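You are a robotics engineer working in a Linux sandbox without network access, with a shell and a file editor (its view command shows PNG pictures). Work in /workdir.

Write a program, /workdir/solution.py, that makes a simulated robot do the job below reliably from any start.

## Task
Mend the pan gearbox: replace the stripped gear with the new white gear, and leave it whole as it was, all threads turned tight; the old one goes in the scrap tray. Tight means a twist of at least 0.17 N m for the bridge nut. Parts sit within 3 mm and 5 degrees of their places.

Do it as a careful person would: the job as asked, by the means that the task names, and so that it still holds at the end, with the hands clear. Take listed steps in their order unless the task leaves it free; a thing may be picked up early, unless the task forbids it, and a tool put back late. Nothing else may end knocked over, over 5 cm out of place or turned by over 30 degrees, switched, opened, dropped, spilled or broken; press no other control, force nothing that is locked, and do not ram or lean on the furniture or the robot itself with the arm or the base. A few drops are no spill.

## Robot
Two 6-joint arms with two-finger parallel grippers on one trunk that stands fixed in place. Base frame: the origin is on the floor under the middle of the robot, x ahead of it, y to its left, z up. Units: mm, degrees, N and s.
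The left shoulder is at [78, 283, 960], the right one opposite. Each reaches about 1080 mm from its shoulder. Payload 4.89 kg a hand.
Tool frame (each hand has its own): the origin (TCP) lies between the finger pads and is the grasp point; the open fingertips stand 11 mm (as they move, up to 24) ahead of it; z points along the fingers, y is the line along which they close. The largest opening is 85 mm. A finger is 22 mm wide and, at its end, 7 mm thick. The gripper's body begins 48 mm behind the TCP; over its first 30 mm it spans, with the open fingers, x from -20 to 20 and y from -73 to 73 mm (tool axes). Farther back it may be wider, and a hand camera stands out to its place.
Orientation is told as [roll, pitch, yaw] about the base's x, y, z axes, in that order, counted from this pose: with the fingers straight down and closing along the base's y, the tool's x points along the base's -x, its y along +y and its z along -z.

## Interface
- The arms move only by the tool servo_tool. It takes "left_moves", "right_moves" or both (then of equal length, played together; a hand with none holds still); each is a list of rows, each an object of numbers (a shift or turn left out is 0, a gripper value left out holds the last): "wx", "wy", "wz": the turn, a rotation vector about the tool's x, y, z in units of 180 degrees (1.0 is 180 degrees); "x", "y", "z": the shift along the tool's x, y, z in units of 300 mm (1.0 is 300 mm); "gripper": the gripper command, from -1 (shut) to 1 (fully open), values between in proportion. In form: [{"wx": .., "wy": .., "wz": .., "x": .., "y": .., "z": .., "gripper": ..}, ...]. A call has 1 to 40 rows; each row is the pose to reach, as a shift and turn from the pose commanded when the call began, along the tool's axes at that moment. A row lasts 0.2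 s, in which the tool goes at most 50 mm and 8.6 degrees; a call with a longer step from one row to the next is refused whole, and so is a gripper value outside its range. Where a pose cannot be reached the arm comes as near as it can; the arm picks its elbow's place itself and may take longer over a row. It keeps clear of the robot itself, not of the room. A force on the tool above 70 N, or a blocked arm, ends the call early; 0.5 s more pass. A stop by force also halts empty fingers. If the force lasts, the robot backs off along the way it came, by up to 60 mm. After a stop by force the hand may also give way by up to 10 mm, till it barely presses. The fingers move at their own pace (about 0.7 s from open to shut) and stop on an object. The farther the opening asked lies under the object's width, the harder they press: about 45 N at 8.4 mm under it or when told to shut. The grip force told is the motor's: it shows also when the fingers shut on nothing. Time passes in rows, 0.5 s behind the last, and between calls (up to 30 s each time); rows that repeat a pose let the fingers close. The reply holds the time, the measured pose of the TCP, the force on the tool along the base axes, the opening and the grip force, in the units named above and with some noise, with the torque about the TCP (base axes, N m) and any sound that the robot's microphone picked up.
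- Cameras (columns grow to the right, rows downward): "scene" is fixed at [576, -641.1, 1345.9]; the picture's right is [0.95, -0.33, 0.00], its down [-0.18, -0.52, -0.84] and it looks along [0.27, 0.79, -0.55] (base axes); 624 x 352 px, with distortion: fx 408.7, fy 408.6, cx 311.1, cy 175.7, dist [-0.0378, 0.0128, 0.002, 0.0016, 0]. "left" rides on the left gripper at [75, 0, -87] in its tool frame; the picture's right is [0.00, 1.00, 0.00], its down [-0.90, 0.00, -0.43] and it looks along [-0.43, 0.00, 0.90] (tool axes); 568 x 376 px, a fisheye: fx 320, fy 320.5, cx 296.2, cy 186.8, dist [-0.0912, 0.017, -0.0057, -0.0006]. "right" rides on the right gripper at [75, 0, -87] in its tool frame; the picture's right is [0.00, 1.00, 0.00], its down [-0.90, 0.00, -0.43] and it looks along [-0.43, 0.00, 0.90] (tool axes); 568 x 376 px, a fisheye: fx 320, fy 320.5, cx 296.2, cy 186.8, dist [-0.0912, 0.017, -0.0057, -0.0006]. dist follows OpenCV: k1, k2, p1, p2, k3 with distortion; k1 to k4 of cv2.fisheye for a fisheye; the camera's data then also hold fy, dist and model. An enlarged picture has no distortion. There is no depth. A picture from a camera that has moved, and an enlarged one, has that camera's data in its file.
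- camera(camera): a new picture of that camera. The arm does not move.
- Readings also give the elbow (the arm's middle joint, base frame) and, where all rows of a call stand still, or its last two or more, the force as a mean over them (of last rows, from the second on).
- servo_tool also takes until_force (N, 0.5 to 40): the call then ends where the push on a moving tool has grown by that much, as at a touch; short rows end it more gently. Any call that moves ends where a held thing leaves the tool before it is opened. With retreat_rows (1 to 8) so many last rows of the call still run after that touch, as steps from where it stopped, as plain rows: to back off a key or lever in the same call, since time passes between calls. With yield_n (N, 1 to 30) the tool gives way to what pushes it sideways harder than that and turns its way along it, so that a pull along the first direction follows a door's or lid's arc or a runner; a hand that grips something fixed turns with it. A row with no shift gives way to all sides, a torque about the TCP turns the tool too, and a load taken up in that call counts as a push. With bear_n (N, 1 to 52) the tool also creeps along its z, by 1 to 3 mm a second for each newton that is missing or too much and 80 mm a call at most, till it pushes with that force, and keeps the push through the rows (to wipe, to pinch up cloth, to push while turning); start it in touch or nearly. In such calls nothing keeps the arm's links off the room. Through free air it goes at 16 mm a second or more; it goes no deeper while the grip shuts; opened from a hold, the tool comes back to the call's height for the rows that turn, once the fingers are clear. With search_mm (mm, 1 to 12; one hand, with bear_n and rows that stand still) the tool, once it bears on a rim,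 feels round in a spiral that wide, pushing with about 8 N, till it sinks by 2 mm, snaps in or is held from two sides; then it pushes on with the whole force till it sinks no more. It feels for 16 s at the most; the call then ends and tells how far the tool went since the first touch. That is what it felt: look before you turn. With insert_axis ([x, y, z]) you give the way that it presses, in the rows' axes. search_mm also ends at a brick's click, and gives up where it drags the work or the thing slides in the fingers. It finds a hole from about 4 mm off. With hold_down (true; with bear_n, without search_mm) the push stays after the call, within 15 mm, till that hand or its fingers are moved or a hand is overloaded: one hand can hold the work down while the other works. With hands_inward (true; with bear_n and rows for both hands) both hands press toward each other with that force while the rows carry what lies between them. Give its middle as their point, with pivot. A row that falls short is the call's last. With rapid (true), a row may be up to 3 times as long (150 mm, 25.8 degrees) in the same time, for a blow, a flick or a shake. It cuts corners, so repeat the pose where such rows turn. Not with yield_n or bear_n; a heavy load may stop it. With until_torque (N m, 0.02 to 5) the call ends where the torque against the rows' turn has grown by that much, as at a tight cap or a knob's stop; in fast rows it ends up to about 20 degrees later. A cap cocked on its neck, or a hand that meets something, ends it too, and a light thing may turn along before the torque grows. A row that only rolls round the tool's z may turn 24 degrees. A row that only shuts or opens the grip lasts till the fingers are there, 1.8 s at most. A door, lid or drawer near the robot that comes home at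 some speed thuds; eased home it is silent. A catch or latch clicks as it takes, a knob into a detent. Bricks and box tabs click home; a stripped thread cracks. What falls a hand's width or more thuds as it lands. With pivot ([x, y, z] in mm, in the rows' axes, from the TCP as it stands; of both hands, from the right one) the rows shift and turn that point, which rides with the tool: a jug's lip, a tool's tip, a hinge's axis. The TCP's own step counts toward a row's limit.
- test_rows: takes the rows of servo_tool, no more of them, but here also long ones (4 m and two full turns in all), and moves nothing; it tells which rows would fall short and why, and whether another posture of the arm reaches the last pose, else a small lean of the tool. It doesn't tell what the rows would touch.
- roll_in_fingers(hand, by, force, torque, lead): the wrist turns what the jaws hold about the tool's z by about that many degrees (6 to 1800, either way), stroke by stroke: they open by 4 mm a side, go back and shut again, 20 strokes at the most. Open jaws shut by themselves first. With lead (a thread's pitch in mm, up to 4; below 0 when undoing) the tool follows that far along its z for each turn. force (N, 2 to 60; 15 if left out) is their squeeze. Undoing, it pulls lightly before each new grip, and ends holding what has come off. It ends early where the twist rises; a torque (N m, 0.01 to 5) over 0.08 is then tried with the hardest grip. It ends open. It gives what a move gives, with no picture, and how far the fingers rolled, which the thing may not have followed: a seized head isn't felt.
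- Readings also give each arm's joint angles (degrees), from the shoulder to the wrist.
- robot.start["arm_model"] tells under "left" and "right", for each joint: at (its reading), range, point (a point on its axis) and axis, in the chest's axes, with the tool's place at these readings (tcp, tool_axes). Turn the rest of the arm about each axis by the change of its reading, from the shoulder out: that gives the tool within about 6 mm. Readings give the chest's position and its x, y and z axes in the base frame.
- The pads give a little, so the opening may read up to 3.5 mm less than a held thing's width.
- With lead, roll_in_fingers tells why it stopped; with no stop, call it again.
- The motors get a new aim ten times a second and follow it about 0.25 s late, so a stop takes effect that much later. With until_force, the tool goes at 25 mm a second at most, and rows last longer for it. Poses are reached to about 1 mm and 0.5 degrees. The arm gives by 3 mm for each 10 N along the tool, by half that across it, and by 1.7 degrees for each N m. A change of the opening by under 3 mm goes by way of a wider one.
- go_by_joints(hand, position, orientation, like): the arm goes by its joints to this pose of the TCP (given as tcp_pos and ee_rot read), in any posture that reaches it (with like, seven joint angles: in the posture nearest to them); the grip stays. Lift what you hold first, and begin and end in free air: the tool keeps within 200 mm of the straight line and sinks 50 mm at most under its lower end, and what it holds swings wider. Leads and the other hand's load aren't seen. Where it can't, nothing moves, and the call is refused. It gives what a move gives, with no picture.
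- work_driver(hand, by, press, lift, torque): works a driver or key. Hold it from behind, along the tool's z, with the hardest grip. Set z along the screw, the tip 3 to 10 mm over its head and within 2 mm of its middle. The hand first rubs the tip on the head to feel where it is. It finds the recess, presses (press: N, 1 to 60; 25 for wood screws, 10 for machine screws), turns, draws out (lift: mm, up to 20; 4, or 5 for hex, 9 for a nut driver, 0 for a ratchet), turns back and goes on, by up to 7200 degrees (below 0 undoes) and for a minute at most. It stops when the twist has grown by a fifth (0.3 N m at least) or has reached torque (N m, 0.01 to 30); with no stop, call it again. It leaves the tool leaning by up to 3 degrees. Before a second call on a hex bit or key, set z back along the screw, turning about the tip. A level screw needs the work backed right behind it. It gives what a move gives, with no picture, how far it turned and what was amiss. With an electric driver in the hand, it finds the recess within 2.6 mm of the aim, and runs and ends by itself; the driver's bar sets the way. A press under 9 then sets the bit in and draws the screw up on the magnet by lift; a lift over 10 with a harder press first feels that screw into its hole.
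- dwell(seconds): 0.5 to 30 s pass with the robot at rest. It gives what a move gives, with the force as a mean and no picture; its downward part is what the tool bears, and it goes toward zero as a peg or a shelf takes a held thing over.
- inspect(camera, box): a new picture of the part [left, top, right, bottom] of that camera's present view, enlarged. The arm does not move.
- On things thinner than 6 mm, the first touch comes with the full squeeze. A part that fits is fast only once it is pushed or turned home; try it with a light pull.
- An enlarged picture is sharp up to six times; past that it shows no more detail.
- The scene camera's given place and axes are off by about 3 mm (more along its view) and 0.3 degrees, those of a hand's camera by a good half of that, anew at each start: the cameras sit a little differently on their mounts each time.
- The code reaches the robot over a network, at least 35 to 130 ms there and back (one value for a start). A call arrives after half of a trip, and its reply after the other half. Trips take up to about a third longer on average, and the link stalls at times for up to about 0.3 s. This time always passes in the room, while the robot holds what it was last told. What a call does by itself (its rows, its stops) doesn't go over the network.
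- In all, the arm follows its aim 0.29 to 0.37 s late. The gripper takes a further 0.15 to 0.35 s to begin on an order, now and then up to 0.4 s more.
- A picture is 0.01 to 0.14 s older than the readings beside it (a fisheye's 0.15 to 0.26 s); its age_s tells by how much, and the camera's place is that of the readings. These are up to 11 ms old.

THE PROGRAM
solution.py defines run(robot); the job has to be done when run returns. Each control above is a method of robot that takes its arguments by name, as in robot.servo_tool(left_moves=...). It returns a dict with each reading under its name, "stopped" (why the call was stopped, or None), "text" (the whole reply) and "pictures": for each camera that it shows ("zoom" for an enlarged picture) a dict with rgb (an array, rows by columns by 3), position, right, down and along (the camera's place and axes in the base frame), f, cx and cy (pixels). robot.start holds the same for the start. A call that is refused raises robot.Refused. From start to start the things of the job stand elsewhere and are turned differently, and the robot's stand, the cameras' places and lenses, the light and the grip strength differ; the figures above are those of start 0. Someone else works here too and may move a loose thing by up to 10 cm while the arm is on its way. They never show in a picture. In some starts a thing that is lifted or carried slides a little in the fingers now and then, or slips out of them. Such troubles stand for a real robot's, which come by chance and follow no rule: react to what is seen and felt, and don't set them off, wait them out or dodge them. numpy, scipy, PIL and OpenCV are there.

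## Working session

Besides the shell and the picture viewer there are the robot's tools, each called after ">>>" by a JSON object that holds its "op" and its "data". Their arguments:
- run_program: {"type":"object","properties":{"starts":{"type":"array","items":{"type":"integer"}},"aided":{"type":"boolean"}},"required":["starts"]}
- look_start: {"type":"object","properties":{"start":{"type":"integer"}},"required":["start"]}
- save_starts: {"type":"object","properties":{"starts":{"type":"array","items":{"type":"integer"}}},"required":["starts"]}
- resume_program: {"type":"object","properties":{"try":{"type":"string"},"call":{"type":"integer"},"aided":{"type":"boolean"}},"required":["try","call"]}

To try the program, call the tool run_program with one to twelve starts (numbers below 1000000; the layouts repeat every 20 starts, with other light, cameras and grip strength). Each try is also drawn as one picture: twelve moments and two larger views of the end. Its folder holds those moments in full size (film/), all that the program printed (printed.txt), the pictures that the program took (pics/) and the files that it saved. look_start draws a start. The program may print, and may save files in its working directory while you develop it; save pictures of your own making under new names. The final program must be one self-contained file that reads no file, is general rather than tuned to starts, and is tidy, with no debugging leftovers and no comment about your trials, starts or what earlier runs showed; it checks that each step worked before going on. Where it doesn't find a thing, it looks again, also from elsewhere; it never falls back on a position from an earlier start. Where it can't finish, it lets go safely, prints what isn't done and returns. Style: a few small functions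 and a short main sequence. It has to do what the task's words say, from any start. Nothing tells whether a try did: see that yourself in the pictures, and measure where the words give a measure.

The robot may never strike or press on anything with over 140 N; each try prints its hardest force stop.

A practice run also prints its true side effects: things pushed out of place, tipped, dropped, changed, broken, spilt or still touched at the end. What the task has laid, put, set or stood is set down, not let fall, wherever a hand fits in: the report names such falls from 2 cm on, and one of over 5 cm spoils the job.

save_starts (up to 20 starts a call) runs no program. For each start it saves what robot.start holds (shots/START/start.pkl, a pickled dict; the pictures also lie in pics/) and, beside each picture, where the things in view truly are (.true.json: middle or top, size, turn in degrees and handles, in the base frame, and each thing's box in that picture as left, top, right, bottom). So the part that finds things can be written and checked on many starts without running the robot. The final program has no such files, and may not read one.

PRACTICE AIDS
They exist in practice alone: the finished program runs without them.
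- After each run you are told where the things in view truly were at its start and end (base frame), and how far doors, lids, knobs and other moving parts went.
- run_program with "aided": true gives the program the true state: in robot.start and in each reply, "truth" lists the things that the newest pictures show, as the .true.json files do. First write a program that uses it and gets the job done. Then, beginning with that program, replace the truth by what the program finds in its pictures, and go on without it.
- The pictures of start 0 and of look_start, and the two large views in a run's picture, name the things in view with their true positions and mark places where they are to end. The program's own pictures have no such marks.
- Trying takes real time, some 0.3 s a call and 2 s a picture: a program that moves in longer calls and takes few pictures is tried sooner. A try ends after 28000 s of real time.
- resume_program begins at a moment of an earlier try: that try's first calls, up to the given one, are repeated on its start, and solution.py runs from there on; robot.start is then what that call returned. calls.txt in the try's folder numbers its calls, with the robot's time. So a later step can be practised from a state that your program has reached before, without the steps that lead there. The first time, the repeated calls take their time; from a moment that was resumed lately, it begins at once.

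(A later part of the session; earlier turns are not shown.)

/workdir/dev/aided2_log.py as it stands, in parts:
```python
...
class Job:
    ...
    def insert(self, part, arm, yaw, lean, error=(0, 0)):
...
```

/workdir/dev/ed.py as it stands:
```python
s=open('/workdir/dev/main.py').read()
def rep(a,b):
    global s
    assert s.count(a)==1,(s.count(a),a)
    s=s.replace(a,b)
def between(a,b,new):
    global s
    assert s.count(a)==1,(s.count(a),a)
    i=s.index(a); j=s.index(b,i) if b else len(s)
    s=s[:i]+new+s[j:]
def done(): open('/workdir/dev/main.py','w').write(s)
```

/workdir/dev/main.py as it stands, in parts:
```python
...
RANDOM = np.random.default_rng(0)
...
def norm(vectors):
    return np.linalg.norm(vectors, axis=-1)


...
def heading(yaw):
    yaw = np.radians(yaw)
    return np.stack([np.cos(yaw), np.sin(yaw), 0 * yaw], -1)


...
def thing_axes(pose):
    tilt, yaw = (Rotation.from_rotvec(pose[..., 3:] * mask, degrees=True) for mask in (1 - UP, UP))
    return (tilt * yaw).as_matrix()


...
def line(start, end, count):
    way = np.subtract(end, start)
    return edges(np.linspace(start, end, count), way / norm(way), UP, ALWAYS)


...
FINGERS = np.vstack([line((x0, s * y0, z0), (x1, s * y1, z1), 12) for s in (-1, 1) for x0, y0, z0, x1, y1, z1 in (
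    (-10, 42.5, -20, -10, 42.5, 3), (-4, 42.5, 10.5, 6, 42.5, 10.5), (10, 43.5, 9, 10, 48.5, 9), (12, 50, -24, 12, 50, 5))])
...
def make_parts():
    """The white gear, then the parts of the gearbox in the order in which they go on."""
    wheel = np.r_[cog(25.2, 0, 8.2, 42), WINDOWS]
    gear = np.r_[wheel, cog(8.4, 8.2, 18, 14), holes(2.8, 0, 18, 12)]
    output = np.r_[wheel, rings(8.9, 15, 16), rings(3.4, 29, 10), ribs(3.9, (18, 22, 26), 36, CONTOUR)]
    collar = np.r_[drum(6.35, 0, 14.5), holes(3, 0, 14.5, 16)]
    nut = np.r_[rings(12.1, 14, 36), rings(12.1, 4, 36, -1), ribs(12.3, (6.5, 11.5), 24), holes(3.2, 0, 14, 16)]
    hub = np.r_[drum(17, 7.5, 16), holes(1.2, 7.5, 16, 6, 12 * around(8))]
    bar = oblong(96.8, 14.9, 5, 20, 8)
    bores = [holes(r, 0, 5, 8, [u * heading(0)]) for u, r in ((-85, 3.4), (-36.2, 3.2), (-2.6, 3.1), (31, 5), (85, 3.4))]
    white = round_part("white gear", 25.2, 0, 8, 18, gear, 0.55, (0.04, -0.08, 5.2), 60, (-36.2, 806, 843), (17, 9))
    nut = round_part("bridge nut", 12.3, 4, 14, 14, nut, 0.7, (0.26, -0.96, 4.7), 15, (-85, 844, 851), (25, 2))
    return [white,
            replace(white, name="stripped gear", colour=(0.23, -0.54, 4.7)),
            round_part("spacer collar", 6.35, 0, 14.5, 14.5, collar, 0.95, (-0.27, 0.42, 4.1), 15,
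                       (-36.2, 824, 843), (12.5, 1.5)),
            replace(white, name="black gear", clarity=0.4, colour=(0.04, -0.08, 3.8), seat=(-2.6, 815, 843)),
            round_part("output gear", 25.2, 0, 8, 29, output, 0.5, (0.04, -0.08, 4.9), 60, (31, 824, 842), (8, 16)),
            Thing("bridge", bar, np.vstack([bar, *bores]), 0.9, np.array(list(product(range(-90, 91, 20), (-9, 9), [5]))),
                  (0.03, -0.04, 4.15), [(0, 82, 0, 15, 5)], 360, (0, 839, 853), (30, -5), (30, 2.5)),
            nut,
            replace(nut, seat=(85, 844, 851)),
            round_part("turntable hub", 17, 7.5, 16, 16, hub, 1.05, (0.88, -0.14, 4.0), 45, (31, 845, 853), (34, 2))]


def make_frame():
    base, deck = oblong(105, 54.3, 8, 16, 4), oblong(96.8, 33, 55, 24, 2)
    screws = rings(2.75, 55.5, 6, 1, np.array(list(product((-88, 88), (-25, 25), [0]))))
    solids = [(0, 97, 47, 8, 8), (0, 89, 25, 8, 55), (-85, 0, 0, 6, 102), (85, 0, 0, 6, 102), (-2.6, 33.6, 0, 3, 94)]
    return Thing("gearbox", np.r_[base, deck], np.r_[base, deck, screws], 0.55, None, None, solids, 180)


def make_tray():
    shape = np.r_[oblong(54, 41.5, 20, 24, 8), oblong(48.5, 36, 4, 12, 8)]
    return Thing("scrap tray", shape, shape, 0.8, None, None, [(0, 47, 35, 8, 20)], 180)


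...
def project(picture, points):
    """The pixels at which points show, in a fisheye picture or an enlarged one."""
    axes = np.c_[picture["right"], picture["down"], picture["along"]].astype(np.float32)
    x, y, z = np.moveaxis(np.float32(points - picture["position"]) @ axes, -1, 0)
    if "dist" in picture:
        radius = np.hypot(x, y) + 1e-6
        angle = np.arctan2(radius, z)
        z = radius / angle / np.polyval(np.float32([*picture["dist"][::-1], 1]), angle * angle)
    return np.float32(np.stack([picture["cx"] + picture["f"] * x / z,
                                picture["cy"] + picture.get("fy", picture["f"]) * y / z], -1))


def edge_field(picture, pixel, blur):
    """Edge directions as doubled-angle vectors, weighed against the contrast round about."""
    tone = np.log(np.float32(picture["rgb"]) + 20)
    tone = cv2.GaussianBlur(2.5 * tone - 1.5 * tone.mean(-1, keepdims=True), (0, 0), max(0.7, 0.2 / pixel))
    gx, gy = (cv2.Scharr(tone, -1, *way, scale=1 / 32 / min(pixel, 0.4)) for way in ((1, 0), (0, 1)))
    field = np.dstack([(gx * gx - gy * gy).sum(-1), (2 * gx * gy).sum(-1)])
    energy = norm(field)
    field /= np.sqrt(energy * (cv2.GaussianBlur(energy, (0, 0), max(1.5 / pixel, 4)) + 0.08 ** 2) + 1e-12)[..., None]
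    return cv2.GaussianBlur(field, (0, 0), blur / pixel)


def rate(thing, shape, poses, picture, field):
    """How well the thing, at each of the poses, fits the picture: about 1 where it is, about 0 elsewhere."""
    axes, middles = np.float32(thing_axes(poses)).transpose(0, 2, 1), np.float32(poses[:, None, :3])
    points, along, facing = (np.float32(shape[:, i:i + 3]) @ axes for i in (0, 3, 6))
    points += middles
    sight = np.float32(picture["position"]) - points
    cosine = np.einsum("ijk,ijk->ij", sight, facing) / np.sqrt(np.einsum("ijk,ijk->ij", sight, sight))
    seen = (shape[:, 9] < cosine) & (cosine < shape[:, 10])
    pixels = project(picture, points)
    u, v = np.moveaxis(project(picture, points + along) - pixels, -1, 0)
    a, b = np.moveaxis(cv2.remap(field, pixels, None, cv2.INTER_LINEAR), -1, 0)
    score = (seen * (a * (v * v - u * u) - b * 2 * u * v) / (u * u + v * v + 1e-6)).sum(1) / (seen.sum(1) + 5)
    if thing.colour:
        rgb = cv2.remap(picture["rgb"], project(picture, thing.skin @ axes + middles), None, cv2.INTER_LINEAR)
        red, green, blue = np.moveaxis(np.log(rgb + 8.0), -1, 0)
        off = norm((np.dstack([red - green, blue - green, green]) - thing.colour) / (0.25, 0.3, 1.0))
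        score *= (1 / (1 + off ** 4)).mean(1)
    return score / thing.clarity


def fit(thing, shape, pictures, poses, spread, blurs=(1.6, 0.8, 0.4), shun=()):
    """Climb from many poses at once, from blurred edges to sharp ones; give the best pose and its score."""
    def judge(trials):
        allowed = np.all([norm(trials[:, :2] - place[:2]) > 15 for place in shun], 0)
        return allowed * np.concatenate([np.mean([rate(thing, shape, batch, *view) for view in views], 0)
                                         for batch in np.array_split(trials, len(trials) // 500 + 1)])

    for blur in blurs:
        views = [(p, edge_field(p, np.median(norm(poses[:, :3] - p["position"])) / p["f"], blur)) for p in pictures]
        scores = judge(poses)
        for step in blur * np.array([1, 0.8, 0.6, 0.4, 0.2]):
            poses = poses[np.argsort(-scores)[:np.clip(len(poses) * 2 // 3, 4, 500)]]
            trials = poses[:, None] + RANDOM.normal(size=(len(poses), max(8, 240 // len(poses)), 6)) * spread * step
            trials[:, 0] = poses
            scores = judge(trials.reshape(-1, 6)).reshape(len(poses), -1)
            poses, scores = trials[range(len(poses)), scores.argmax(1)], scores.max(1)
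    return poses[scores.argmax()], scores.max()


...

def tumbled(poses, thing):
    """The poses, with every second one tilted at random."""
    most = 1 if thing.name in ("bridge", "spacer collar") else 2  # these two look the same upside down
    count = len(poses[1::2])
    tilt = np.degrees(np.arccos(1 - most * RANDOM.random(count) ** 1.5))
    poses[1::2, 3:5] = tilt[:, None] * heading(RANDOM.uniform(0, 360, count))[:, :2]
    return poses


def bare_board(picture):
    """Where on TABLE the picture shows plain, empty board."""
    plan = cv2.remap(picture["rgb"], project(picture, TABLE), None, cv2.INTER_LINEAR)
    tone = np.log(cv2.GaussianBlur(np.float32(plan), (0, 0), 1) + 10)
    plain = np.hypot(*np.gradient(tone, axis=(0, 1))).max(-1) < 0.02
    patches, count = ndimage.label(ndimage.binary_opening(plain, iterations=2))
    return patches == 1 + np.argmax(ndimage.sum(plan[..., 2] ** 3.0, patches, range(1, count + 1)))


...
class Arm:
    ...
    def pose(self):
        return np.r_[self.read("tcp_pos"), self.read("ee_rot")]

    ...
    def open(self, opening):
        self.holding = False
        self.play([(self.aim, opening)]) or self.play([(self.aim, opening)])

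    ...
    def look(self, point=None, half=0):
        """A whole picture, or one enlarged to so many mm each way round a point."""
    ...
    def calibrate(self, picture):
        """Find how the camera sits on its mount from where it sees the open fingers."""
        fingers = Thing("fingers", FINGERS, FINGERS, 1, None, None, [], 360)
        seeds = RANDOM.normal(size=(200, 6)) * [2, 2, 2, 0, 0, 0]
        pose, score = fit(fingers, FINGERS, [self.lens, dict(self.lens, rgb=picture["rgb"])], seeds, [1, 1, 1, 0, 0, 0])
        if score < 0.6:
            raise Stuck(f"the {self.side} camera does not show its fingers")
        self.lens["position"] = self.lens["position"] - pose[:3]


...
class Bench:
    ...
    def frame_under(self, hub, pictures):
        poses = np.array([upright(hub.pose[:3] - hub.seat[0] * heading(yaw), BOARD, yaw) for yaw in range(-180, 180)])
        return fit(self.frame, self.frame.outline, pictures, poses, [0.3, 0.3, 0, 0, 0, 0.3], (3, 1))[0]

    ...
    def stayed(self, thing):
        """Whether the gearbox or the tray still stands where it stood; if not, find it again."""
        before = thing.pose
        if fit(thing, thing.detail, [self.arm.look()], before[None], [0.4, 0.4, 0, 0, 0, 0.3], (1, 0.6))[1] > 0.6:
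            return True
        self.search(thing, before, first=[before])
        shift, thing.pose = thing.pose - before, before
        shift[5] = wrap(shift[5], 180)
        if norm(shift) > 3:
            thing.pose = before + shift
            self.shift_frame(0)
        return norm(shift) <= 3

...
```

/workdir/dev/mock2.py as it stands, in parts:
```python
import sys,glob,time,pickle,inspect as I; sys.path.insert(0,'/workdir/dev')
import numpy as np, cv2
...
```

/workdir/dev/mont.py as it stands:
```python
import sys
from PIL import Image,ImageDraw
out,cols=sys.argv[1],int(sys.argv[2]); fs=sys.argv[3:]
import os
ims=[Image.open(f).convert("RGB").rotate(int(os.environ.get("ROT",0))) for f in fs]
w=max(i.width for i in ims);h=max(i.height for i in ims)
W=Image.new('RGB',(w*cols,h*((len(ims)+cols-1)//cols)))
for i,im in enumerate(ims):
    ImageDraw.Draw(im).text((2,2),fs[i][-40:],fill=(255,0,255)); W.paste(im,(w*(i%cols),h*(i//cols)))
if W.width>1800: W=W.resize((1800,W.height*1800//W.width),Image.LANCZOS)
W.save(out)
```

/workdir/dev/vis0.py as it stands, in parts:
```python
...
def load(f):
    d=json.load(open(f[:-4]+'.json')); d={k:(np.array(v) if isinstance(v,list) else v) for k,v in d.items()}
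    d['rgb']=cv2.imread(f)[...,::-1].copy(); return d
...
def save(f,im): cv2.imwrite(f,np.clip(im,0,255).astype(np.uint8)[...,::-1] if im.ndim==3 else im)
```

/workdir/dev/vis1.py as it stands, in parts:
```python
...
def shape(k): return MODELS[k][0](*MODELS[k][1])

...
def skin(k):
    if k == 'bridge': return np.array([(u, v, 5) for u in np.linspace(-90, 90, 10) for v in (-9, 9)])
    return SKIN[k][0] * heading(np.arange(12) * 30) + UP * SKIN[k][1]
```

```bash
cd /workdir; tail -2 runs/010_start1/calls.txt; cat > dev/ds.py <<'E'
import sys,glob,pickle,re; sys.path.insert(0,'/workdir/dev')
import numpy as np, cv2
import main as M
from main import *
from vis0 import save
np.set_printoptions(suppress=True,precision=2,linewidth=200)
NAMES={"bridge":"gearbox bridge","gearbox":"gearbox frame"}
HALF={"turntable hub": 8, "bridge nut": 7, "spacer collar": 7.3, "output gear": 14.4, "bridge": 2.5, "gearbox": 51, "scrap tray": 10}
def things(): return {t.name:t for t in (*make_parts(),make_frame(),make_tray())}
def pics(d):
    P=pickle.load(open(d+'/dev.pkl','rb'))['pics']; F=sorted(glob.glob(d+'/pics/*.png'),key=lambda f:int(f.split('/')[-1].split('_')[0]))[3:]
    assert len(P)==len(F),(d,len(P),len(F))
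    for p,f in zip(P,F): p['file']=f
    return P
def rgb(p): return dict(p,rgb=cv2.imread(p['file'])[...,::-1].copy())
def truepose(p,name):
    T=[t for t in p['truth'] if t['name']==NAMES.get(name,name)]
    if not T: return None,None
    t=min(T,key=lambda t:norm(project(p,np.array(t['centre']))-284))
    return np.r_[t['centre'][:2],t['centre'][2]-HALF.get(name,9),0,0,t['yaw']],t['tilt']
def refits(d):
    P={p['n']:p for p in pics(d)}
    for l in open(d+'/log.txt'):
        m=re.match(r'  refit (\d+) (\S+) (.*) score (\S+) \[(.*?)\] moved .*err \[(.*?)\]',l)
        if m: yield dict(p=P[int(m[1])],who=m[2],name=m[3],score=float(m[4]),pose=np.array(m[5].split(),float),err=np.array(m[6].split(),float))
def overlay(p,shape,pose):
    im=p['rgb'].copy(); A=thing_axes(pose); pts=shape[:,:3]@A.T+pose[:3]; s=p['position']-pts
    c=(s*(shape[:,6:9]@A.T)).sum(1)/norm(s); k=(shape[:,9]<c)&(c<shape[:,10]); al=shape[:,3:6]@A.T*.6
    for a,b in zip(project(p,pts-al)[k],project(p,pts+al)[k]): cv2.line(im,tuple(map(int,a)),tuple(map(int,b)),(0,255,0),1)
    return im
def sheet(ims,cols,f='/tmp/m.png',size=None):
    ims=[cv2.resize(i[::-1,::-1],size or ims[0].shape[1::-1],interpolation=cv2.INTER_AREA) for i in ims]
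    while len(ims)%cols: ims.append(ims[0]*0)
    save(f,np.vstack([np.hstack(ims[i:i+cols]) for i in range(0,len(ims),cols)]))
E
cat > /tmp/t.py <<'E'
import sys; sys.path.insert(0,'/workdir/dev')
from ds import *
from collections import defaultdict
T=things(); S=defaultdict(list)
for d in sorted(glob.glob('runs/010_*')):
    for r in refits(d):
        if norm(r['err'])>3: continue
        t=T[r['name']]; p=rgb(r['p']); pose=r['pose']
        e=rate(replace(t,colour=None),t.detail,pose[None],p,edge_field(p,norm(pose[:3]-p['position'])/p['f'],.4))[0]
        c=np.zeros(3)
        if t.colour:
            v=np.log(cv2.remap(p['rgb'],project(p,t.skin@thing_axes(pose).T+pose[:3])[None],None,1)[0]+8.); c=np.median(np.c_[v[:,0]-v[:,1],v[:,2]-v[:,1],v[:,1]],0)
        S[r['name'],r['who'][:4]].append([r['score'],e,*c])
for k in sorted(S):
    a=np.array(S[k]); print(k,len(a),*np.percentile(a,(0,50,100),0).T)
E
python /tmp/t.py; grep -h stayed\  runs/010_*/log.txt | grep score | awk '{print $3,$4,$5,$6,$7}' | sed 's/err//' | sort | awk 'NR%8==1' | tr '\n' ';'
```

```text
477 876.9 s servo_tool
478 880.8 s servo_tool
('black gear', 'conf') 49 [0.92 1.04 1.44] [0.94 1.07 1.46] [0.   0.06 0.14] [-0.13 -0.06 -0.02] [3.7  3.89 4.27]
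('black gear', 'exam') 3 [0.53 1.1  1.29] [0.77 1.27 1.33] [0.02 0.03 0.03] [-0.02 -0.01 -0.01] [4.11 4.17 4.23]
('bridge', 'conf') 36 [1.03 1.29 1.49] [1.06 1.31 1.53] [0.   0.07 0.12] [-0.13 -0.06 -0.01] [3.86 4.11 4.36]
('bridge nut', 'conf') 72 [0.73 1.09 1.21] [0.9  1.09 1.24] [0.2  0.29 0.35] [-1.03 -0.98 -0.8 ] [4.3  4.8  5.21]
('bridge nut', 'exam') 1 [1.19 1.19 1.19] [1.24 1.24 1.24] [0.22 0.22 0.22] [-0.89 -0.89 -0.89] [4.93 4.93 4.93]
('gearbox', 'exam') 1 [1.63 1.63 1.63] [1.58 1.58 1.58] [0. 0. 0.] [0. 0. 0.] [0. 0. 0.]
('output gear', 'conf') 36 [0.76 1.15 1.3 ] [0.88 1.17 1.32] [0.01 0.08 0.13] [-0.14 -0.08 -0.03] [4.65 4.88 5.12]
('scrap tray', 'exam') 12 [1.17 1.35 1.4 ] [1.21 1.32 1.41] [0. 0. 0.] [0. 0. 0.] [0. 0. 0.]
('spacer collar', 'conf') 40 [0.7  1.05 1.2 ] [0.91 1.08 1.21] [-0.39 -0.27 -0.12] [0.34 0.45 0.53] [3.92 4.21 4.73]
('stripped gear', 'conf') 24 [0.74 0.87 1.05] [0.81 0.93 1.09] [0.18 0.23 0.27] [-0.58 -0.52 -0.46] [4.39 4.76 5.04]
('turntable hub', 'conf') 36 [0.67 1.02 1.13] [1.01 1.07 1.14] [0.77 0.96 1.09] [-0.19 -0.15 -0.08] [3.69 3.87 4.19]
('turntable hub', 'exam') 18 [0.44 0.64 0.88] [0.92 1.04 1.11] [0.93 1.04 1.12] [-0.15 -0.1  -0.04] [4.11 4.4  4.63]
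('white gear', 'conf') 22 [0.86 1.06 1.25] [0.86 1.08 1.24] [0.01 0.06 0.13] [-0.14 -0.1  -0.06] [4.73 5.11 5.46]
('white gear', 'exam') 7 [1.31 1.37 1.46] [1.29 1.43 1.53] [0.   0.03 0.08] [-0.08 -0.05 -0.  ] [5.2  5.49 5.57]
gearbox True score 0.77 ;gearbox True score 1.01 ;gearbox True score 1.05 ;gearbox True score 1.12 ;gearbox True score 1.27 ;gearbox True score 1.36 ;gearbox True score 1.40 ;scrap tray True score 1.00;
```

```bash
cd /workdir; cat > dev/lg <<'E'
#!/bin/bash
# lg dir from to
awk -v a=$2 -v b=$3 '/^   [0-9]/{n=$1} n>=a&&n<=b' runs/$1/log.txt | sed -E 's/(left|right) joints allow[^]]*\]//; s/ +/ /g' | cut -c1-${4:-200}
E
chmod +x dev/lg; dev/lg 010_start4 386 402; dev/lg 010_start4 421 426; grep -h -o -E "(stopped|heard|note)[^0-9]*" runs/010_*/log.txt | sed -E 's/(left|right) joints.*//' | sort | uniq -c | sort -rn | head -20
```

```text
 386 729.2 r settle<pick_up r3 [1011.4 -270. 895.1 3.9 -12. -13.5] F [ 0.5 -0.3 -0.1] Tz 0.0 o 31.2 0.0 right hand out of reach, approached as far as the arm can: row 2 (row 2: joint 3 at its end (1 i
 387 730.7 r feel<pick_up r6 [1013.9 -271.3 888.6 3.9 -12.2 -13.4] F [-0.5 -0.2 -0.2] Tz 0.02 o 31.2 0.1 right hand out of reach, approached as far as the arm can: row 3 (row 3: joint 3 at its end (1 
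 388 731.8 r settle<pick_up r3 [1011.9 -271.3 886.9 4.3 -11.5 -14.4] F [-0.6 0. 0.1] Tz 0.01 o 31.2 0.1 right hand out of reach, approached as far as the arm can: row 2 (row 2: joint 3 at its end (1 i
 389 732.8 r settle<pick_up r3 [1010.8 -270.6 885.8 4.5 -11.1 -14.9] F [-0.7 -0.2 0.8] Tz 0.01 o 31.2 0.1 right hand out of reach, approached as far as the arm can: row 1 (row 1: joint 3 at its end (1
 390 733.8 r settle<pick_up r3 [1009.6 -270.8 884.6 4.6 -10.6 -15.4] F [ 0.5 -0.2 0.4] Tz -0.01 o 31.2 0.1 right hand out of reach, approached as far as the arm can: row 1 (row 1: joint 3 at its end (
 391 735.0 r settle<pick_up r3 [1007.3 -270.2 883.1 4.8 -10. -16.6] F [-0.1 0.3 -0.1] Tz 0.01 o 31.2 0.1 right hand out of reach, approached as far as the arm can: row 2 (row 2: joint 3 at its end (1 
 392 736.2 r settle<pick_up r3 [1004.2 -269.6 880.8 5.1 -9. -17.6] F [ 0.7 0.2 -0.6] Tz 0.0 o 31.2 0.1 right hand out of reach, approached as far as the arm can: row 2 (row 2: joint 3 at its end (1 is
 393 737.2 r settle<pick_up r3 [1003.5 -269.4 881. 5.1 -8.9 -17.6] F [ 0.3 -0.4 0.2] Tz -0.01 o 31.2 0.0 right hand out of reach, approached as far as the arm can: row 1 (row 1: joint 3 at its end (1 
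 394 738.8 r shut<pick_up r1 [1003.5 -269.3 881.3 5.1 -8.9 -17.6] F [ 0.7 0.4 -0.3] Tz -0.03 o 0.0 30.3 
!! MISHAP carry Mishap('it is not in the fingers')
 395 739.8 r rise<use r1 [ 986.6 -266.4 903. 5.1 -8.9 -17.6] F [ 0.5 -0.7 -0.1] Tz 0.01 o 0.0 30.2 
 396 745.4 r view<examine r24 [ 936.8 -273.8 1077. -31.5 13.7 114.7] F [-1. -1.1 0.4] Tz 0.01 o 85.2 0.2 
 398 747.5 r view<examine r6 [ 866. -351.9 1033. -31.5 13.7 114.7] F [0.4 0.7 0.5] Tz -0.03 o 85.2 0.2 
 refit 399 examine<search black gear score 0.53 [1029. -262.8 749. 0. 0. 370.9] moved [-0.8 8.3] err [-1. 0.2 0. ] yaw 24.9 truetilt 0
 examine 399 black gear score 0.63 [1029.8 -271.1 750.9 -67. -69.9 368.7] err [-6.7 -1.9 -8.2] yaw 22.7 truetilt 0 2.9s
= route black gear [1029.8 -271.1 750.9 -67. -69.9 368.7] -> [1030. -266. 749. 0. 0. 262.4] right [ 0. 45. 136.2] [ 0. -30. 30.]
 400 753.5 r pick_up<carry r23 [ 889.5 -313.2 1007.4 2.6 51.9 173.3] F [ 0.8 0.7 -0.5] Tz 0.01 o 64.1 0.1 right hand out of reach, approached as far as the arm can: row 10 (row 10: joint 6 at its end 
 401 755.5 r pick_up<carry r6 [ 899.7 -317.7 912.1 2.5 51.9 173.2] F [ 0.2 0.6 -0.7] Tz -0.02 o 64.1 0.1 
 refit 402 confirm<pick_up black gear score 0.31 [1025.2 -264.3 750.9 -67. -69.9 354.7] moved [-4.5 6.8] err [-11.2 4.9 -8.2] yaw 8.7 truetilt 0
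!! MISHAP carry Mishap('it is not where it was')
 421 788.6 r settle<pick_up r2 [ 933.8 -274.1 848.4 0.2 -30.1 47.3] F [-0.1 0.2 -0.9] Tz 0.03 o 30.7 0.1 
 422 789.8 r settle<pick_up r2 [ 938.8 -271.8 843.4 0.2 -30.1 46.3] F [-0.2 -0.7 0.4] Tz -0.02 o 30.7 0.0 
 423 791.0 r settle<pick_up r2 [ 942.7 -269.7 838.6 0.1 -29.6 45.2] F [-0.4 -0.1 0.3] Tz 0.01 o 30.7 0.0 
 424 792.2 r settle<pick_up r2 [ 947.6 -269.8 834. -0.4 -30.2 45.5] F [-0.4 -0.1 -0.4] Tz 0.01 o 31.2 0.1 
 425 793.4 r settle<pick_up r2 [ 952.7 -269. 828.6 0.2 -30.1 45.2] F [-0.3 0.6 1.4] Tz -0.02 o 31.2 0.1 
 426 795.0 r shut<pick_up r1 [ 952.7 -269. 829.1 0.2 -30.1 45.2] F [0.5 0.2 0. ] Tz 0.04 o 0.1 32.2 
!! MISHAP carry Mishap('it is not in the fingers')
    204 stopped in row 
     12 heard: pop
      6 heard: snap stopped in row 
      5 stopped on its way')
```

```bash
cd /workdir; grep -c "out of reach" runs/010_*/log.txt | tr '\n' ' '; echo; grep -B3 -m1 "out of reach" runs/010_start4/log.txt | cut -c1-330; dev/lg 010_start9 228 230 330;  dev/lg 010_start9 238 238 330; cat runs/010_*/log.txt | grep -E "^   [0-9]" | sed -E 's/.* o [-0-9.]+ [-0-9.]+//; s/(left|right) joints allow[^]]*\]//; s/[-0-9.]+/N/g; s/left|right/S/g' | cut -c1-110 | sort | uniq -c | sort -rn | head -24
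```

```text
runs/010_start1/log.txt:0 runs/010_start12/log.txt:5 runs/010_start13/log.txt:0 runs/010_start15/log.txt:0 runs/010_start16/log.txt:0 runs/010_start19/log.txt:0 runs/010_start2/log.txt:0 runs/010_start4/log.txt:17 runs/010_start5/log.txt:3 runs/010_start7/log.txt:0 runs/010_start8/log.txt:0 runs/010_start9/log.txt:0 
  refit 375 confirm<carry black gear score 1.05 [1029.4 -263.2  749.     0.     0.   165.7] moved [-0.6  2.8] err [-0.6 -0.2  0. ] yaw -0.3 truetilt 0
= route black gear [1029.4 -263.2  749.     0.     0.   165.7] -> [1030. -266.  749.    0.    0.  180.] right [   0.    30.  -134.3] [   0.   30. -120.]
   376 717.4 r rise<use r3 [1022.4 -268.8  910.6    0.2  -30.    29.9] F [ 0.5  0.7 -0.7] Tz 0.01 o 29.2 0.1 right joints allow a turn about the tool's z of: [200.0, -140.0]
   377 719.6 r pick_up<carry r27 [1021.6 -268.3  909.9    0.1  -16.4   -7.3] F [-0.7 -0.4  0.4] Tz -0.01 o 31.2 0.1 right hand out of reach, approached as far as the arm can: row 7 (row 7: joint 3 at its end (1 is at the shoulder); short by 1.0 mm and 6.0 degrees) right joints allow a turn about the tool's z of: [160.0, -180.0]
 228 420.1 l pick_up<carry r14 [883.7 369.3 904.3 -0.1 -30.1 -93.3] F [ 0.3 1. -1.1] Tz 0.01 o 64.3 0.0 the left forearm leant on something, up to 12 N
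 229 421.1 l pick_up<carry r6 [885. 369.4 885.2 -0.1 -30.1 -93.3] F [-0.7 -0.5 0.7] Tz 0.02 o 64.3 0.1 the left forearm leant on something, up to 27 N stops so far: 1 stopped in row 3 (left hand): the arm was blocked; the commanded pose is now the measured one
!! MISHAP carry Mishap('the arm was stopped on its way')
 230 422.0 l rise<use r1 [884.6 369.5 904.7 0. -30.1 -93.2] F [-0.3 -0.4 0.3] Tz -0.03 o 64.3 0.1 the left forearm leant on something, up to 22 N stops so far: 1
 238 438.3 l rise<use r3 [881.6 369.9 797.9 -0.1 -30. -94.7] F [0. 0.5 0. ] Tz 0.01 o 64.1 0.1 the left forearm leant on something, up to 26 N stops so far: 2 stopped in row 3 (left hand): the arm was blocked; the commanded pose is now the measured one
!! MISHAP recover Mishap('the arm was stopped on its way')
   4060  
    178   stopped in row N (S hand): the force on the tool changed by as much as was asked; the commanded pose now lie
     25  S hand out of reach, approached as far as the arm can: row N (row N: joint N at its end (N is at the shoulder
     15   stopped in row N (S hand): the torque grew by the amount asked; the commanded pose is now the measured one
     12   heard: pop
      9   stops so far: N
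      8   the S forearm leant on something, up to N N stops so far: N
      6   the S tool went since the first touch: [N, N, N] stopped in row N (S hand): it sank and bears again, or is h
      6   heard: snap stopped in row N (S hand): the force on the tool changed by as much as was asked; the commanded 
      5   the S forearm leant on something, up to N N stops so far: N stopped in row N (S hand): the arm was blocked; 
      1   the S forearm leant on something, up to N N
```

```bash
cd /workdir; ls runs/010_start9/film; grep -h -m1 "commanded pose now lie" runs/010_start1/log.txt | cut -c100-400; python dev/mont.py /tmp/m.png 2 $(ls runs/010_start9/film/* | sed -n '10,11p')
```

```text
00_0s.png
01_28s.png
02_57s.png
03_74s.png
04_98s.png
05_130s.png
06_168s.png
07_212s.png
08_265s.png
09_313s.png
10_388s.png
11_483s.png
33.7 36.4 left joints allow a turn about the tool's z of: [190.0, -150.0] stopped in row 11 (left hand): the force on the tool changed by as much as was asked; the commanded pose now lies on the row's line, as far along as the tool got
```

View /workdir/runs/010_start9/film.png

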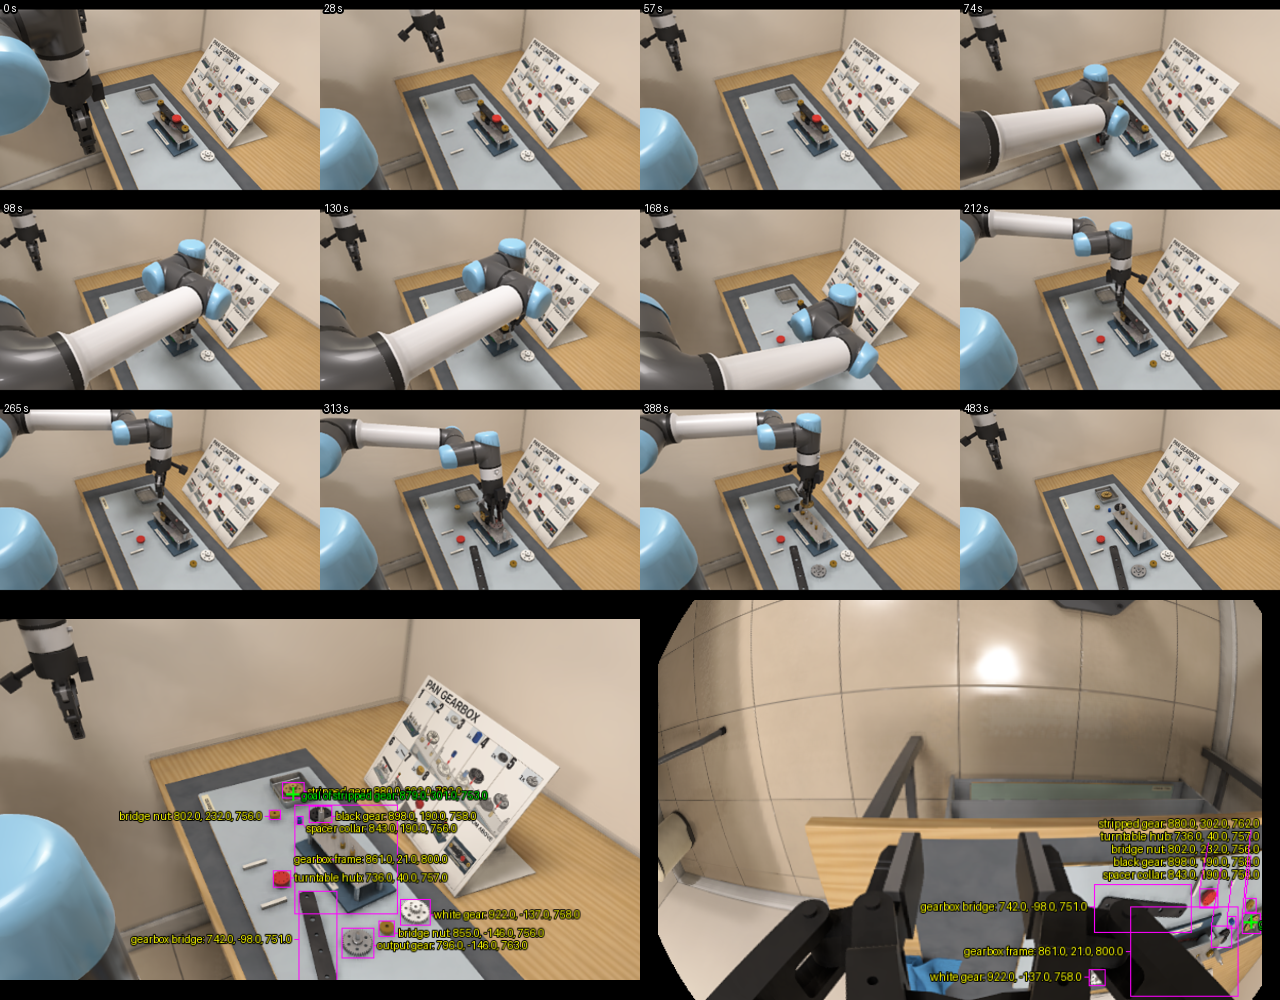

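```bash
cd /workdir; cp dev/main.py dev/main_010.py; cat > /tmp/e.py <<'E'
import sys; sys.path.insert(0,'/workdir/dev')
from ed import *
between('''    a, b = np.moveaxis(cv2.remap(field''','''    if thing.colour:''','''    expected = (seen / (u * u + v * v + 1e-6))[..., None] * np.dstack([v * v - u * u, -2 * u * v])
    found = seen[..., None] * cv2.remap(field, pixels, None, cv2.INTER_LINEAR)
    count = seen.sum(1).clip(np.diff(shape[:, 9:].clip(-1, 1)).sum() / 2) + 5
    drift = expected.sum(1, keepdims=True) / (seen.sum(1)[:, None, None] + 1)  # what any straight edge would match
    score = np.einsum("ijk,ijk->i", expected - np.float32(drift), found) / count
''')
rep("/ (0.25, 0.3, 1.0))","/ leeway)")
rep('''        off = norm((np.dstack''','''        leeway = (0.25, 0.3, 1.2) + np.abs(thing.colour) * (0.15, 0.15, 0)
        off = norm((np.dstack''')
rep("(0.88, -0.14, 4.0)","(0.96, -0.13, 4.1)")
rep("(0.04, -0.08, 3.8)","(0.05, -0.05, 3.95)")
rep("(-0.27, 0.42, 4.1)","(-0.27, 0.44, 4.3)")
rep("(0.26, -0.96, 4.7)","(0.27, -0.96, 4.8)")
between('def tumbled(','def bare_board','''def lying(thing, places, fallen):
    """Random poses of a thing that rests on each of the places: upright, or fallen any way."""
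    poses = np.c_[places, np.zeros((len(places), 2)), RANDOM.uniform(-180, 180, len(places))]
    if fallen:
        most = 90 if thing.name in ("bridge", "spacer collar") else 180  # these two look the same upside down
        tilts = RANDOM.uniform(0, 1.1 * most, (len(places), 1)).clip(0, most)
        poses[:, 3:5] = tilts * heading(RANDOM.uniform(0, 360, len(places)))[:, :2]
        poses[:, 2] -= (thing_axes(poses)[:, 2] @ thing.detail[:, :3].T).min(1)
    return poses


def best_lie(thing, shape, pictures, poses, blurs, shun=()):
    """The best fit from poses that are all upright, and stay so, or that may tilt."""
    free = np.array([1, 1, bool(thing.seat), *[poses[:, 3:5].any()] * 2, 1])
    return fit(thing, shape, pictures, poses, free * np.r_[1, 1, 0.7, [50 / thing.size] * 3], blurs, shun)


''')
done()
E
python /tmp/e.py; cat > dev/t_ex.py <<'E'
import sys,time; sys.path.insert(0,'/workdir/dev')
from ds import *
T=things(); k=0
for d in sorted(glob.glob('runs/010_*')):
    P=pics(d); idx={p['n']:i for i,p in enumerate(P)}; cnt=0
    for l in open(d+'/log.txt'):
        m=re.match(r'  examine (\d+) (.*gear) score (\S+) \[(.*?)\]',l)
        if not m: continue
        i=idx[int(m[1])]; t=T[m[2]]; g=np.array(m[4].split(),float); tp,tilt=truepose(P[i],m[2])
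        there=tp is not None and norm(tp[:2]-g[:2])<30
        cnt+=not there
        if cnt>5 and not there: continue
        k+=1
        if k%2!=int(sys.argv[1]): continue
        ps=[rgb(P[i-1]),rgb(P[i])]; t0=time.process_time()
        c=np.r_[(tp if there else g)[:2]+RANDOM.normal(size=2)*4,749]
        R=[best_lie(t,t.detail,ps,lying(t,c+RANDOM.normal(size=(n,3))*[7,7,2],f),(2.5,1.4,.8,.4)) for f,n in((0,1000),(1,6000))]
        print(there,d[-3:],m[1],m[2][:5],m[3],*[f'{s:.2f} {norm(p[:3]-tp[:3]) if there else 0:.1f} {norm(p[3:5]):.0f}|' for p,s in R],tilt,f'{time.process_time()-t0:.1f}s',flush=True)
E
export OMP_NUM_THREADS=1; (python dev/t_ex.py 0 > /tmp/a0 2>&1 & python dev/t_ex.py 1 > /tmp/a1 2>&1; wait); cat /tmp/a0 /tmp/a1 | grep -v ^False; cat /tmp/a0 /tmp/a1 | grep ^False | awk '{printf "%s>%s,%s ", $5,$6,$9}'
```

```text
True t12 24 white 0.40 1.02 1.8 0| 1.02 1.5 2| 0 7.1s
True t13 20 white 1.29 0.66 2.4 0| 1.29 1.9 12| 11 6.2s
True t16 20 white 1.37 1.39 0.5 0| 1.39 0.5 0| 0 6.2s
True rt2 21 white 1.37 1.38 0.8 0| 1.37 0.8 0| 0 5.8s
True rt4 399 black 0.63 0.15 32.2 0| 0.25 20.2 194| 0 6.3s
True rt7 294 black 0.58 0.17 30.3 0| 0.23 41.9 127| 0 5.7s
True rt7 338 black 0.61 0.19 44.3 0| 0.19 32.3 32| 0 5.9s
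True rt7 352 black 0.60 0.16 28.1 0| 0.21 37.3 129| 0 4.9s
True rt7 372 black 0.60 0.18 27.0 0| 0.19 35.6 140| 0 4.8s
True rt7 386 black 0.54 0.15 27.4 0| 0.17 26.3 31| 0 5.7s
True rt7 416 black 0.58 0.16 26.7 0| 0.16 23.8 15| 0 5.7s
True rt8 21 white 1.33 1.35 1.1 0| 1.34 0.8 1| 0 5.5s
True rt1 20 white 1.33 1.35 0.3 0| 1.24 0.3 1| 0 7.6s
True t19 20 white 1.46 1.46 0.8 0| 1.37 0.9 0| 0 6.1s
True rt4 20 white 1.31 1.47 1.1 0| 1.47 1.1 1| 0 6.2s
True rt4 304 black 1.10 1.17 1.0 0| 0.21 21.4 165| 0 6.3s
True rt4 408 black 1.29 1.36 1.6 0| 1.12 1.6 5| 0 6.2s
True rt7 20 white 1.41 1.42 1.1 0| 1.41 1.1 1| 0 5.2s
True rt7 300 black 0.56 0.17 27.5 0| 0.19 33.1 35| 0 5.8s
True rt7 320 black 0.56 0.17 27.9 0| 0.22 34.9 27| 0 5.1s
True rt7 330 black 0.61 0.14 27.8 0| 0.19 33.7 35| 0 5.5s
True rt7 346 black 0.58 0.17 34.8 0| 0.21 37.2 57| 0 5.1s
True rt7 380 black 0.58 0.15 29.8 0| 0.16 28.8 90| 0 5.6s
True rt7 406 black 0.57 0.17 27.4 0| 0.19 41.9 127| 0 5.6s
True rt7 426 black 0.57 0.16 27.1 0| 0.22 30.2 29| 0 5.0s
0.46>0.12,0.19 0.56>0.20,0.26 0.52>0.14,0.20 0.59>0.20,0.27 0.28>0.09,0.17 0.92>0.22,0.34 0.64>0.21,0.23 0.67>0.22,0.24 0.45>0.13,0.26 0.52>0.16,0.26 0.50>0.13,0.25 0.68>0.19,0.26 0.71>0.19,0.24 0.57>0.18,0.22 0.56>0.16,0.21 0.76>0.20,0.27 0.39>0.13,0.17 0.56>0.14,0.26 0.44>0.13,0.20 0.36>0.15,0.18 0.40>0.12,0.18 0.55>0.16,0.29 0.48>0.14,0.25 0.67>0.20,0.27 0.71>0.19,0.27 0.72>0.24,0.25 
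```

```bash
cd /workdir; cat > /tmp/t.py <<'E'
import sys,time; sys.path.insert(0,'/workdir/dev')
from ds import *
T=things(); ims=[]
for d,ns in (('runs/010_start7',(292,294,300)),('runs/010_start4',(399,))):
    P={p['n']:p for p in pics(d)}
    for n in ns:
        p=rgb(P[n]); tp,_=truepose(p,'black gear'); print(tp,p['position'],p['tool']); ims.append(overlay(p,T['black gear'].detail,tp))
sheet(ims,4,size=(420,420))
E
python /tmp/t.py
```

```text
[ 738. -315.  749.    0.    0.  -41.] [ 678.75 -368.32 1038.35] [ 765.8 -368.1  969.9   -0.1  -10.     0.1]
[ 738. -315.  749.    0.    0.  -41.] [ 679.45 -258.42 1040.35] [ 766.5 -258.2  971.9   -0.1  -10.     0.1]
[ 738. -315.  749.    0.    0.  -41.] [ 676.25 -261.52 1041.25] [ 763.3 -261.3  972.8   -0.1  -10.     0.1]
[1030. -263.  749.    0.    0.  166.] [ 846.66 -422.08 1123.2 ] [ 866.  -351.9 1033.   -31.5   13.7  114.7]
```

View /tmp/m.png

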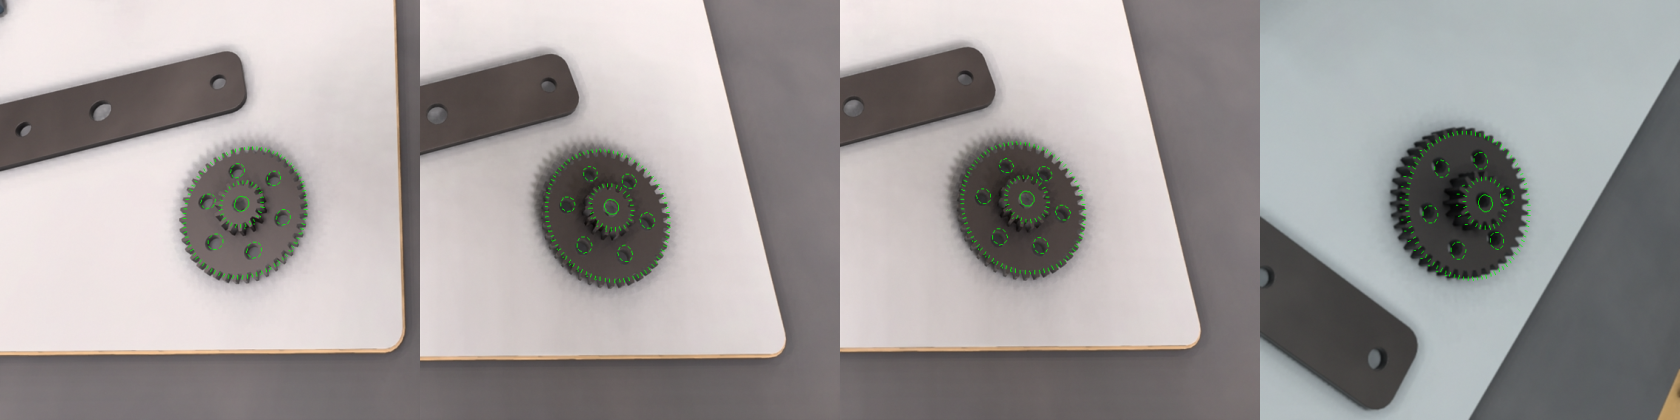

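```bash
cd /workdir; cat > /tmp/e.py <<'E'
import sys; sys.path.insert(0,'/workdir/dev')
from ed import *
rep('def edge_field(picture, pixel, blur):','def edge_field(picture, pixel, finest, blur):')
rep('max(0.7, 0.2 / pixel)','max(0.7, finest / pixel)')
rep('min(pixel, 0.4))','min(pixel, 0.4) * (finest / 0.2) ** 0.5)')
between('def fit(','def lying(','''def fit(thing, pictures, poses, spread, coarse=(), fine=(1.6, 0.8, 0.4), shun=()):
    """Climb from many poses at once, with ever less blur, first on the outline and then on the detail.

    Gives the best pose and its score.
    """
    def judge(trials):
        allowed = np.all([norm(trials[:, :2] - place[:2]) > 15 for place in shun], 0)
        return allowed * np.concatenate([np.mean([rate(thing, shape, batch, *view) for view in views], 0)
                                         for batch in np.array_split(trials, len(trials) // 200 + 1)])

    for shape, finest, blur in [(thing.outline, 0.9, b) for b in coarse] + [(thing.detail, 0.2, b) for b in fine]:
        middle = np.median(poses[:, :3], 0)
        views = [(p, edge_field(p, norm(middle - p["position"]) / p["f"], finest, blur)) for p in pictures]
        scores = judge(poses)
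        for step in blur * np.array([1, 0.8, 0.6, 0.4, 0.2]):
            poses = poses[np.argsort(-scores)[:np.clip(len(poses) * 3 // 4, 4, 400)]]
            trials = poses[:, None] + RANDOM.normal(size=(len(poses), max(8, 240 // len(poses)), 6)) * spread * step
            trials[:, 0] = poses
            scores = judge(trials.reshape(-1, 6)).reshape(len(poses), -1)
            poses, scores = trials[range(len(poses)), scores.argmax(1)], scores.max(1)
    return poses[scores.argmax()], scores.max()


def refit(thing, pictures, pose):
    """Fit the thing near a pose, keeping its height and tilt."""
    turn = min(thing.period / 2, 30) if thing.size < 30 else 4
    seeds = pose + RANDOM.uniform(-1, 1, (120, 6)) * [5, 5, 0, 0, 0, turn]
    return fit(thing, pictures, np.r_[[pose] * 4, seeds], [1, 1, 0, 0, 0, 60 / thing.size])


''')
between('def best_lie(','def bare_board','''def best_lie(thing, pictures, poses, **stages):
    """The best fit from poses that are all upright, and stay so, or that may tilt."""
    free = np.array([1, 1, bool(thing.seat), *[poses[:, 3:5].any()] * 2, 1])
    return fit(thing, pictures, poses, free * np.r_[1, 1, 0.7, [50 / thing.size] * 3], **stages)


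''')
rep('fit(fingers, FINGERS, [','fit(fingers, [')
rep('fit(self.frame, self.frame.outline, pictures, poses, [0.3, 0.3, 0, 0, 0, 0.3], (3, 1))','fit(self.frame, pictures, poses, [0.3, 0.3, 0, 0, 0, 0.3], fine=(3, 1))')
rep('fit(thing, thing.detail, [self.arm.look()], before[None], [0.4, 0.4, 0, 0, 0, 0.3], (1, 0.6))','fit(thing, [self.arm.look()], before[None], [0.4, 0.4, 0, 0, 0, 0.3], fine=(1, 0.6))')
done()
E
python /tmp/e.py; sed -i 's/best_lie(t,t.detail,ps,/best_lie(t,ps,/; s/,(2.5,1.4,.8,.4))/,coarse=(2.5,1.2),fine=(.8,.4))/' dev/t_ex.py
export OMP_NUM_THREADS=1; (python dev/t_ex.py 0 > /tmp/a0 2>&1 & python dev/t_ex.py 1 > /tmp/a1 2>&1; wait); cat /tmp/a0 /tmp/a1 | grep -v ^False; cat /tmp/a0 /tmp/a1 | grep ^False | awk '{printf "%s,%s ", $6,$9}'
```

```text
True t12 24 white 0.40 1.02 1.8 0| 1.01 1.7 2| 0 4.5s
True t13 20 white 1.29 0.66 2.3 0| 1.28 2.0 12| 11 4.7s
True t16 20 white 1.37 1.39 0.5 0| 1.39 0.7 1| 0 4.1s
True rt2 21 white 1.37 1.38 0.9 0| 1.37 0.9 0| 0 4.2s
True rt4 399 black 0.63 1.05 1.0 0| 0.96 1.2 2| 0 4.1s
True rt7 294 black 0.58 1.03 1.1 0| 0.96 1.4 2| 0 4.4s
True rt7 338 black 0.61 1.03 1.0 0| 0.97 1.2 1| 0 3.8s
True rt7 352 black 0.60 1.10 1.0 0| 1.10 1.0 1| 0 3.8s
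True rt7 372 black 0.60 1.01 1.5 0| 1.02 1.6 2| 0 4.2s
True rt7 386 black 0.54 1.08 1.2 0| 1.08 1.5 1| 0 3.8s
True rt7 416 black 0.58 0.99 1.5 0| 0.96 1.8 3| 0 4.3s
True rt8 21 white 1.33 1.35 1.0 0| 1.35 1.0 0| 0 4.3s
True rt1 20 white 1.33 1.35 0.4 0| 1.33 0.5 0| 0 4.5s
True t19 20 white 1.46 1.46 0.9 0| 1.46 0.9 0| 0 4.3s
True rt4 20 white 1.31 1.46 1.2 0| 1.45 1.1 1| 0 4.1s
True rt4 304 black 1.10 1.17 0.9 0| 1.16 0.8 1| 0 4.0s
True rt4 408 black 1.29 1.36 1.7 0| 1.37 0.9 1| 0 4.1s
True rt7 20 white 1.41 1.41 1.0 0| 1.41 1.2 0| 0 4.2s
True rt7 300 black 0.56 1.05 1.1 0| 1.04 1.3 0| 0 4.0s
True rt7 320 black 0.56 1.01 1.1 0| 0.97 1.5 2| 0 4.0s
True rt7 330 black 0.61 1.02 1.1 0| 1.00 1.4 2| 0 4.0s
True rt7 346 black 0.58 1.00 1.4 0| 0.94 1.5 1| 0 4.0s
True rt7 380 black 0.58 1.02 1.4 0| 1.01 1.4 1| 0 4.1s
True rt7 406 black 0.57 1.03 1.2 0| 0.98 1.5 2| 0 4.3s
True rt7 426 black 0.57 1.06 1.2 0| 1.07 1.6 2| 0 4.2s
0.00,0.06 0.06,0.17 0.02,0.03 -0.03,0.10 0.02,0.12 0.03,0.17 0.10,0.18 0.05,0.16 0.06,0.16 0.11,0.17 0.05,0.19 -0.03,0.20 0.10,0.17 0.08,0.16 0.11,0.17 0.09,0.18 0.03,0.05 0.01,0.01 0.01,0.16 0.01,0.00 0.00,0.07 0.02,0.15 0.10,0.21 0.04,0.21 0.11,0.21 0.11,0.21 
```

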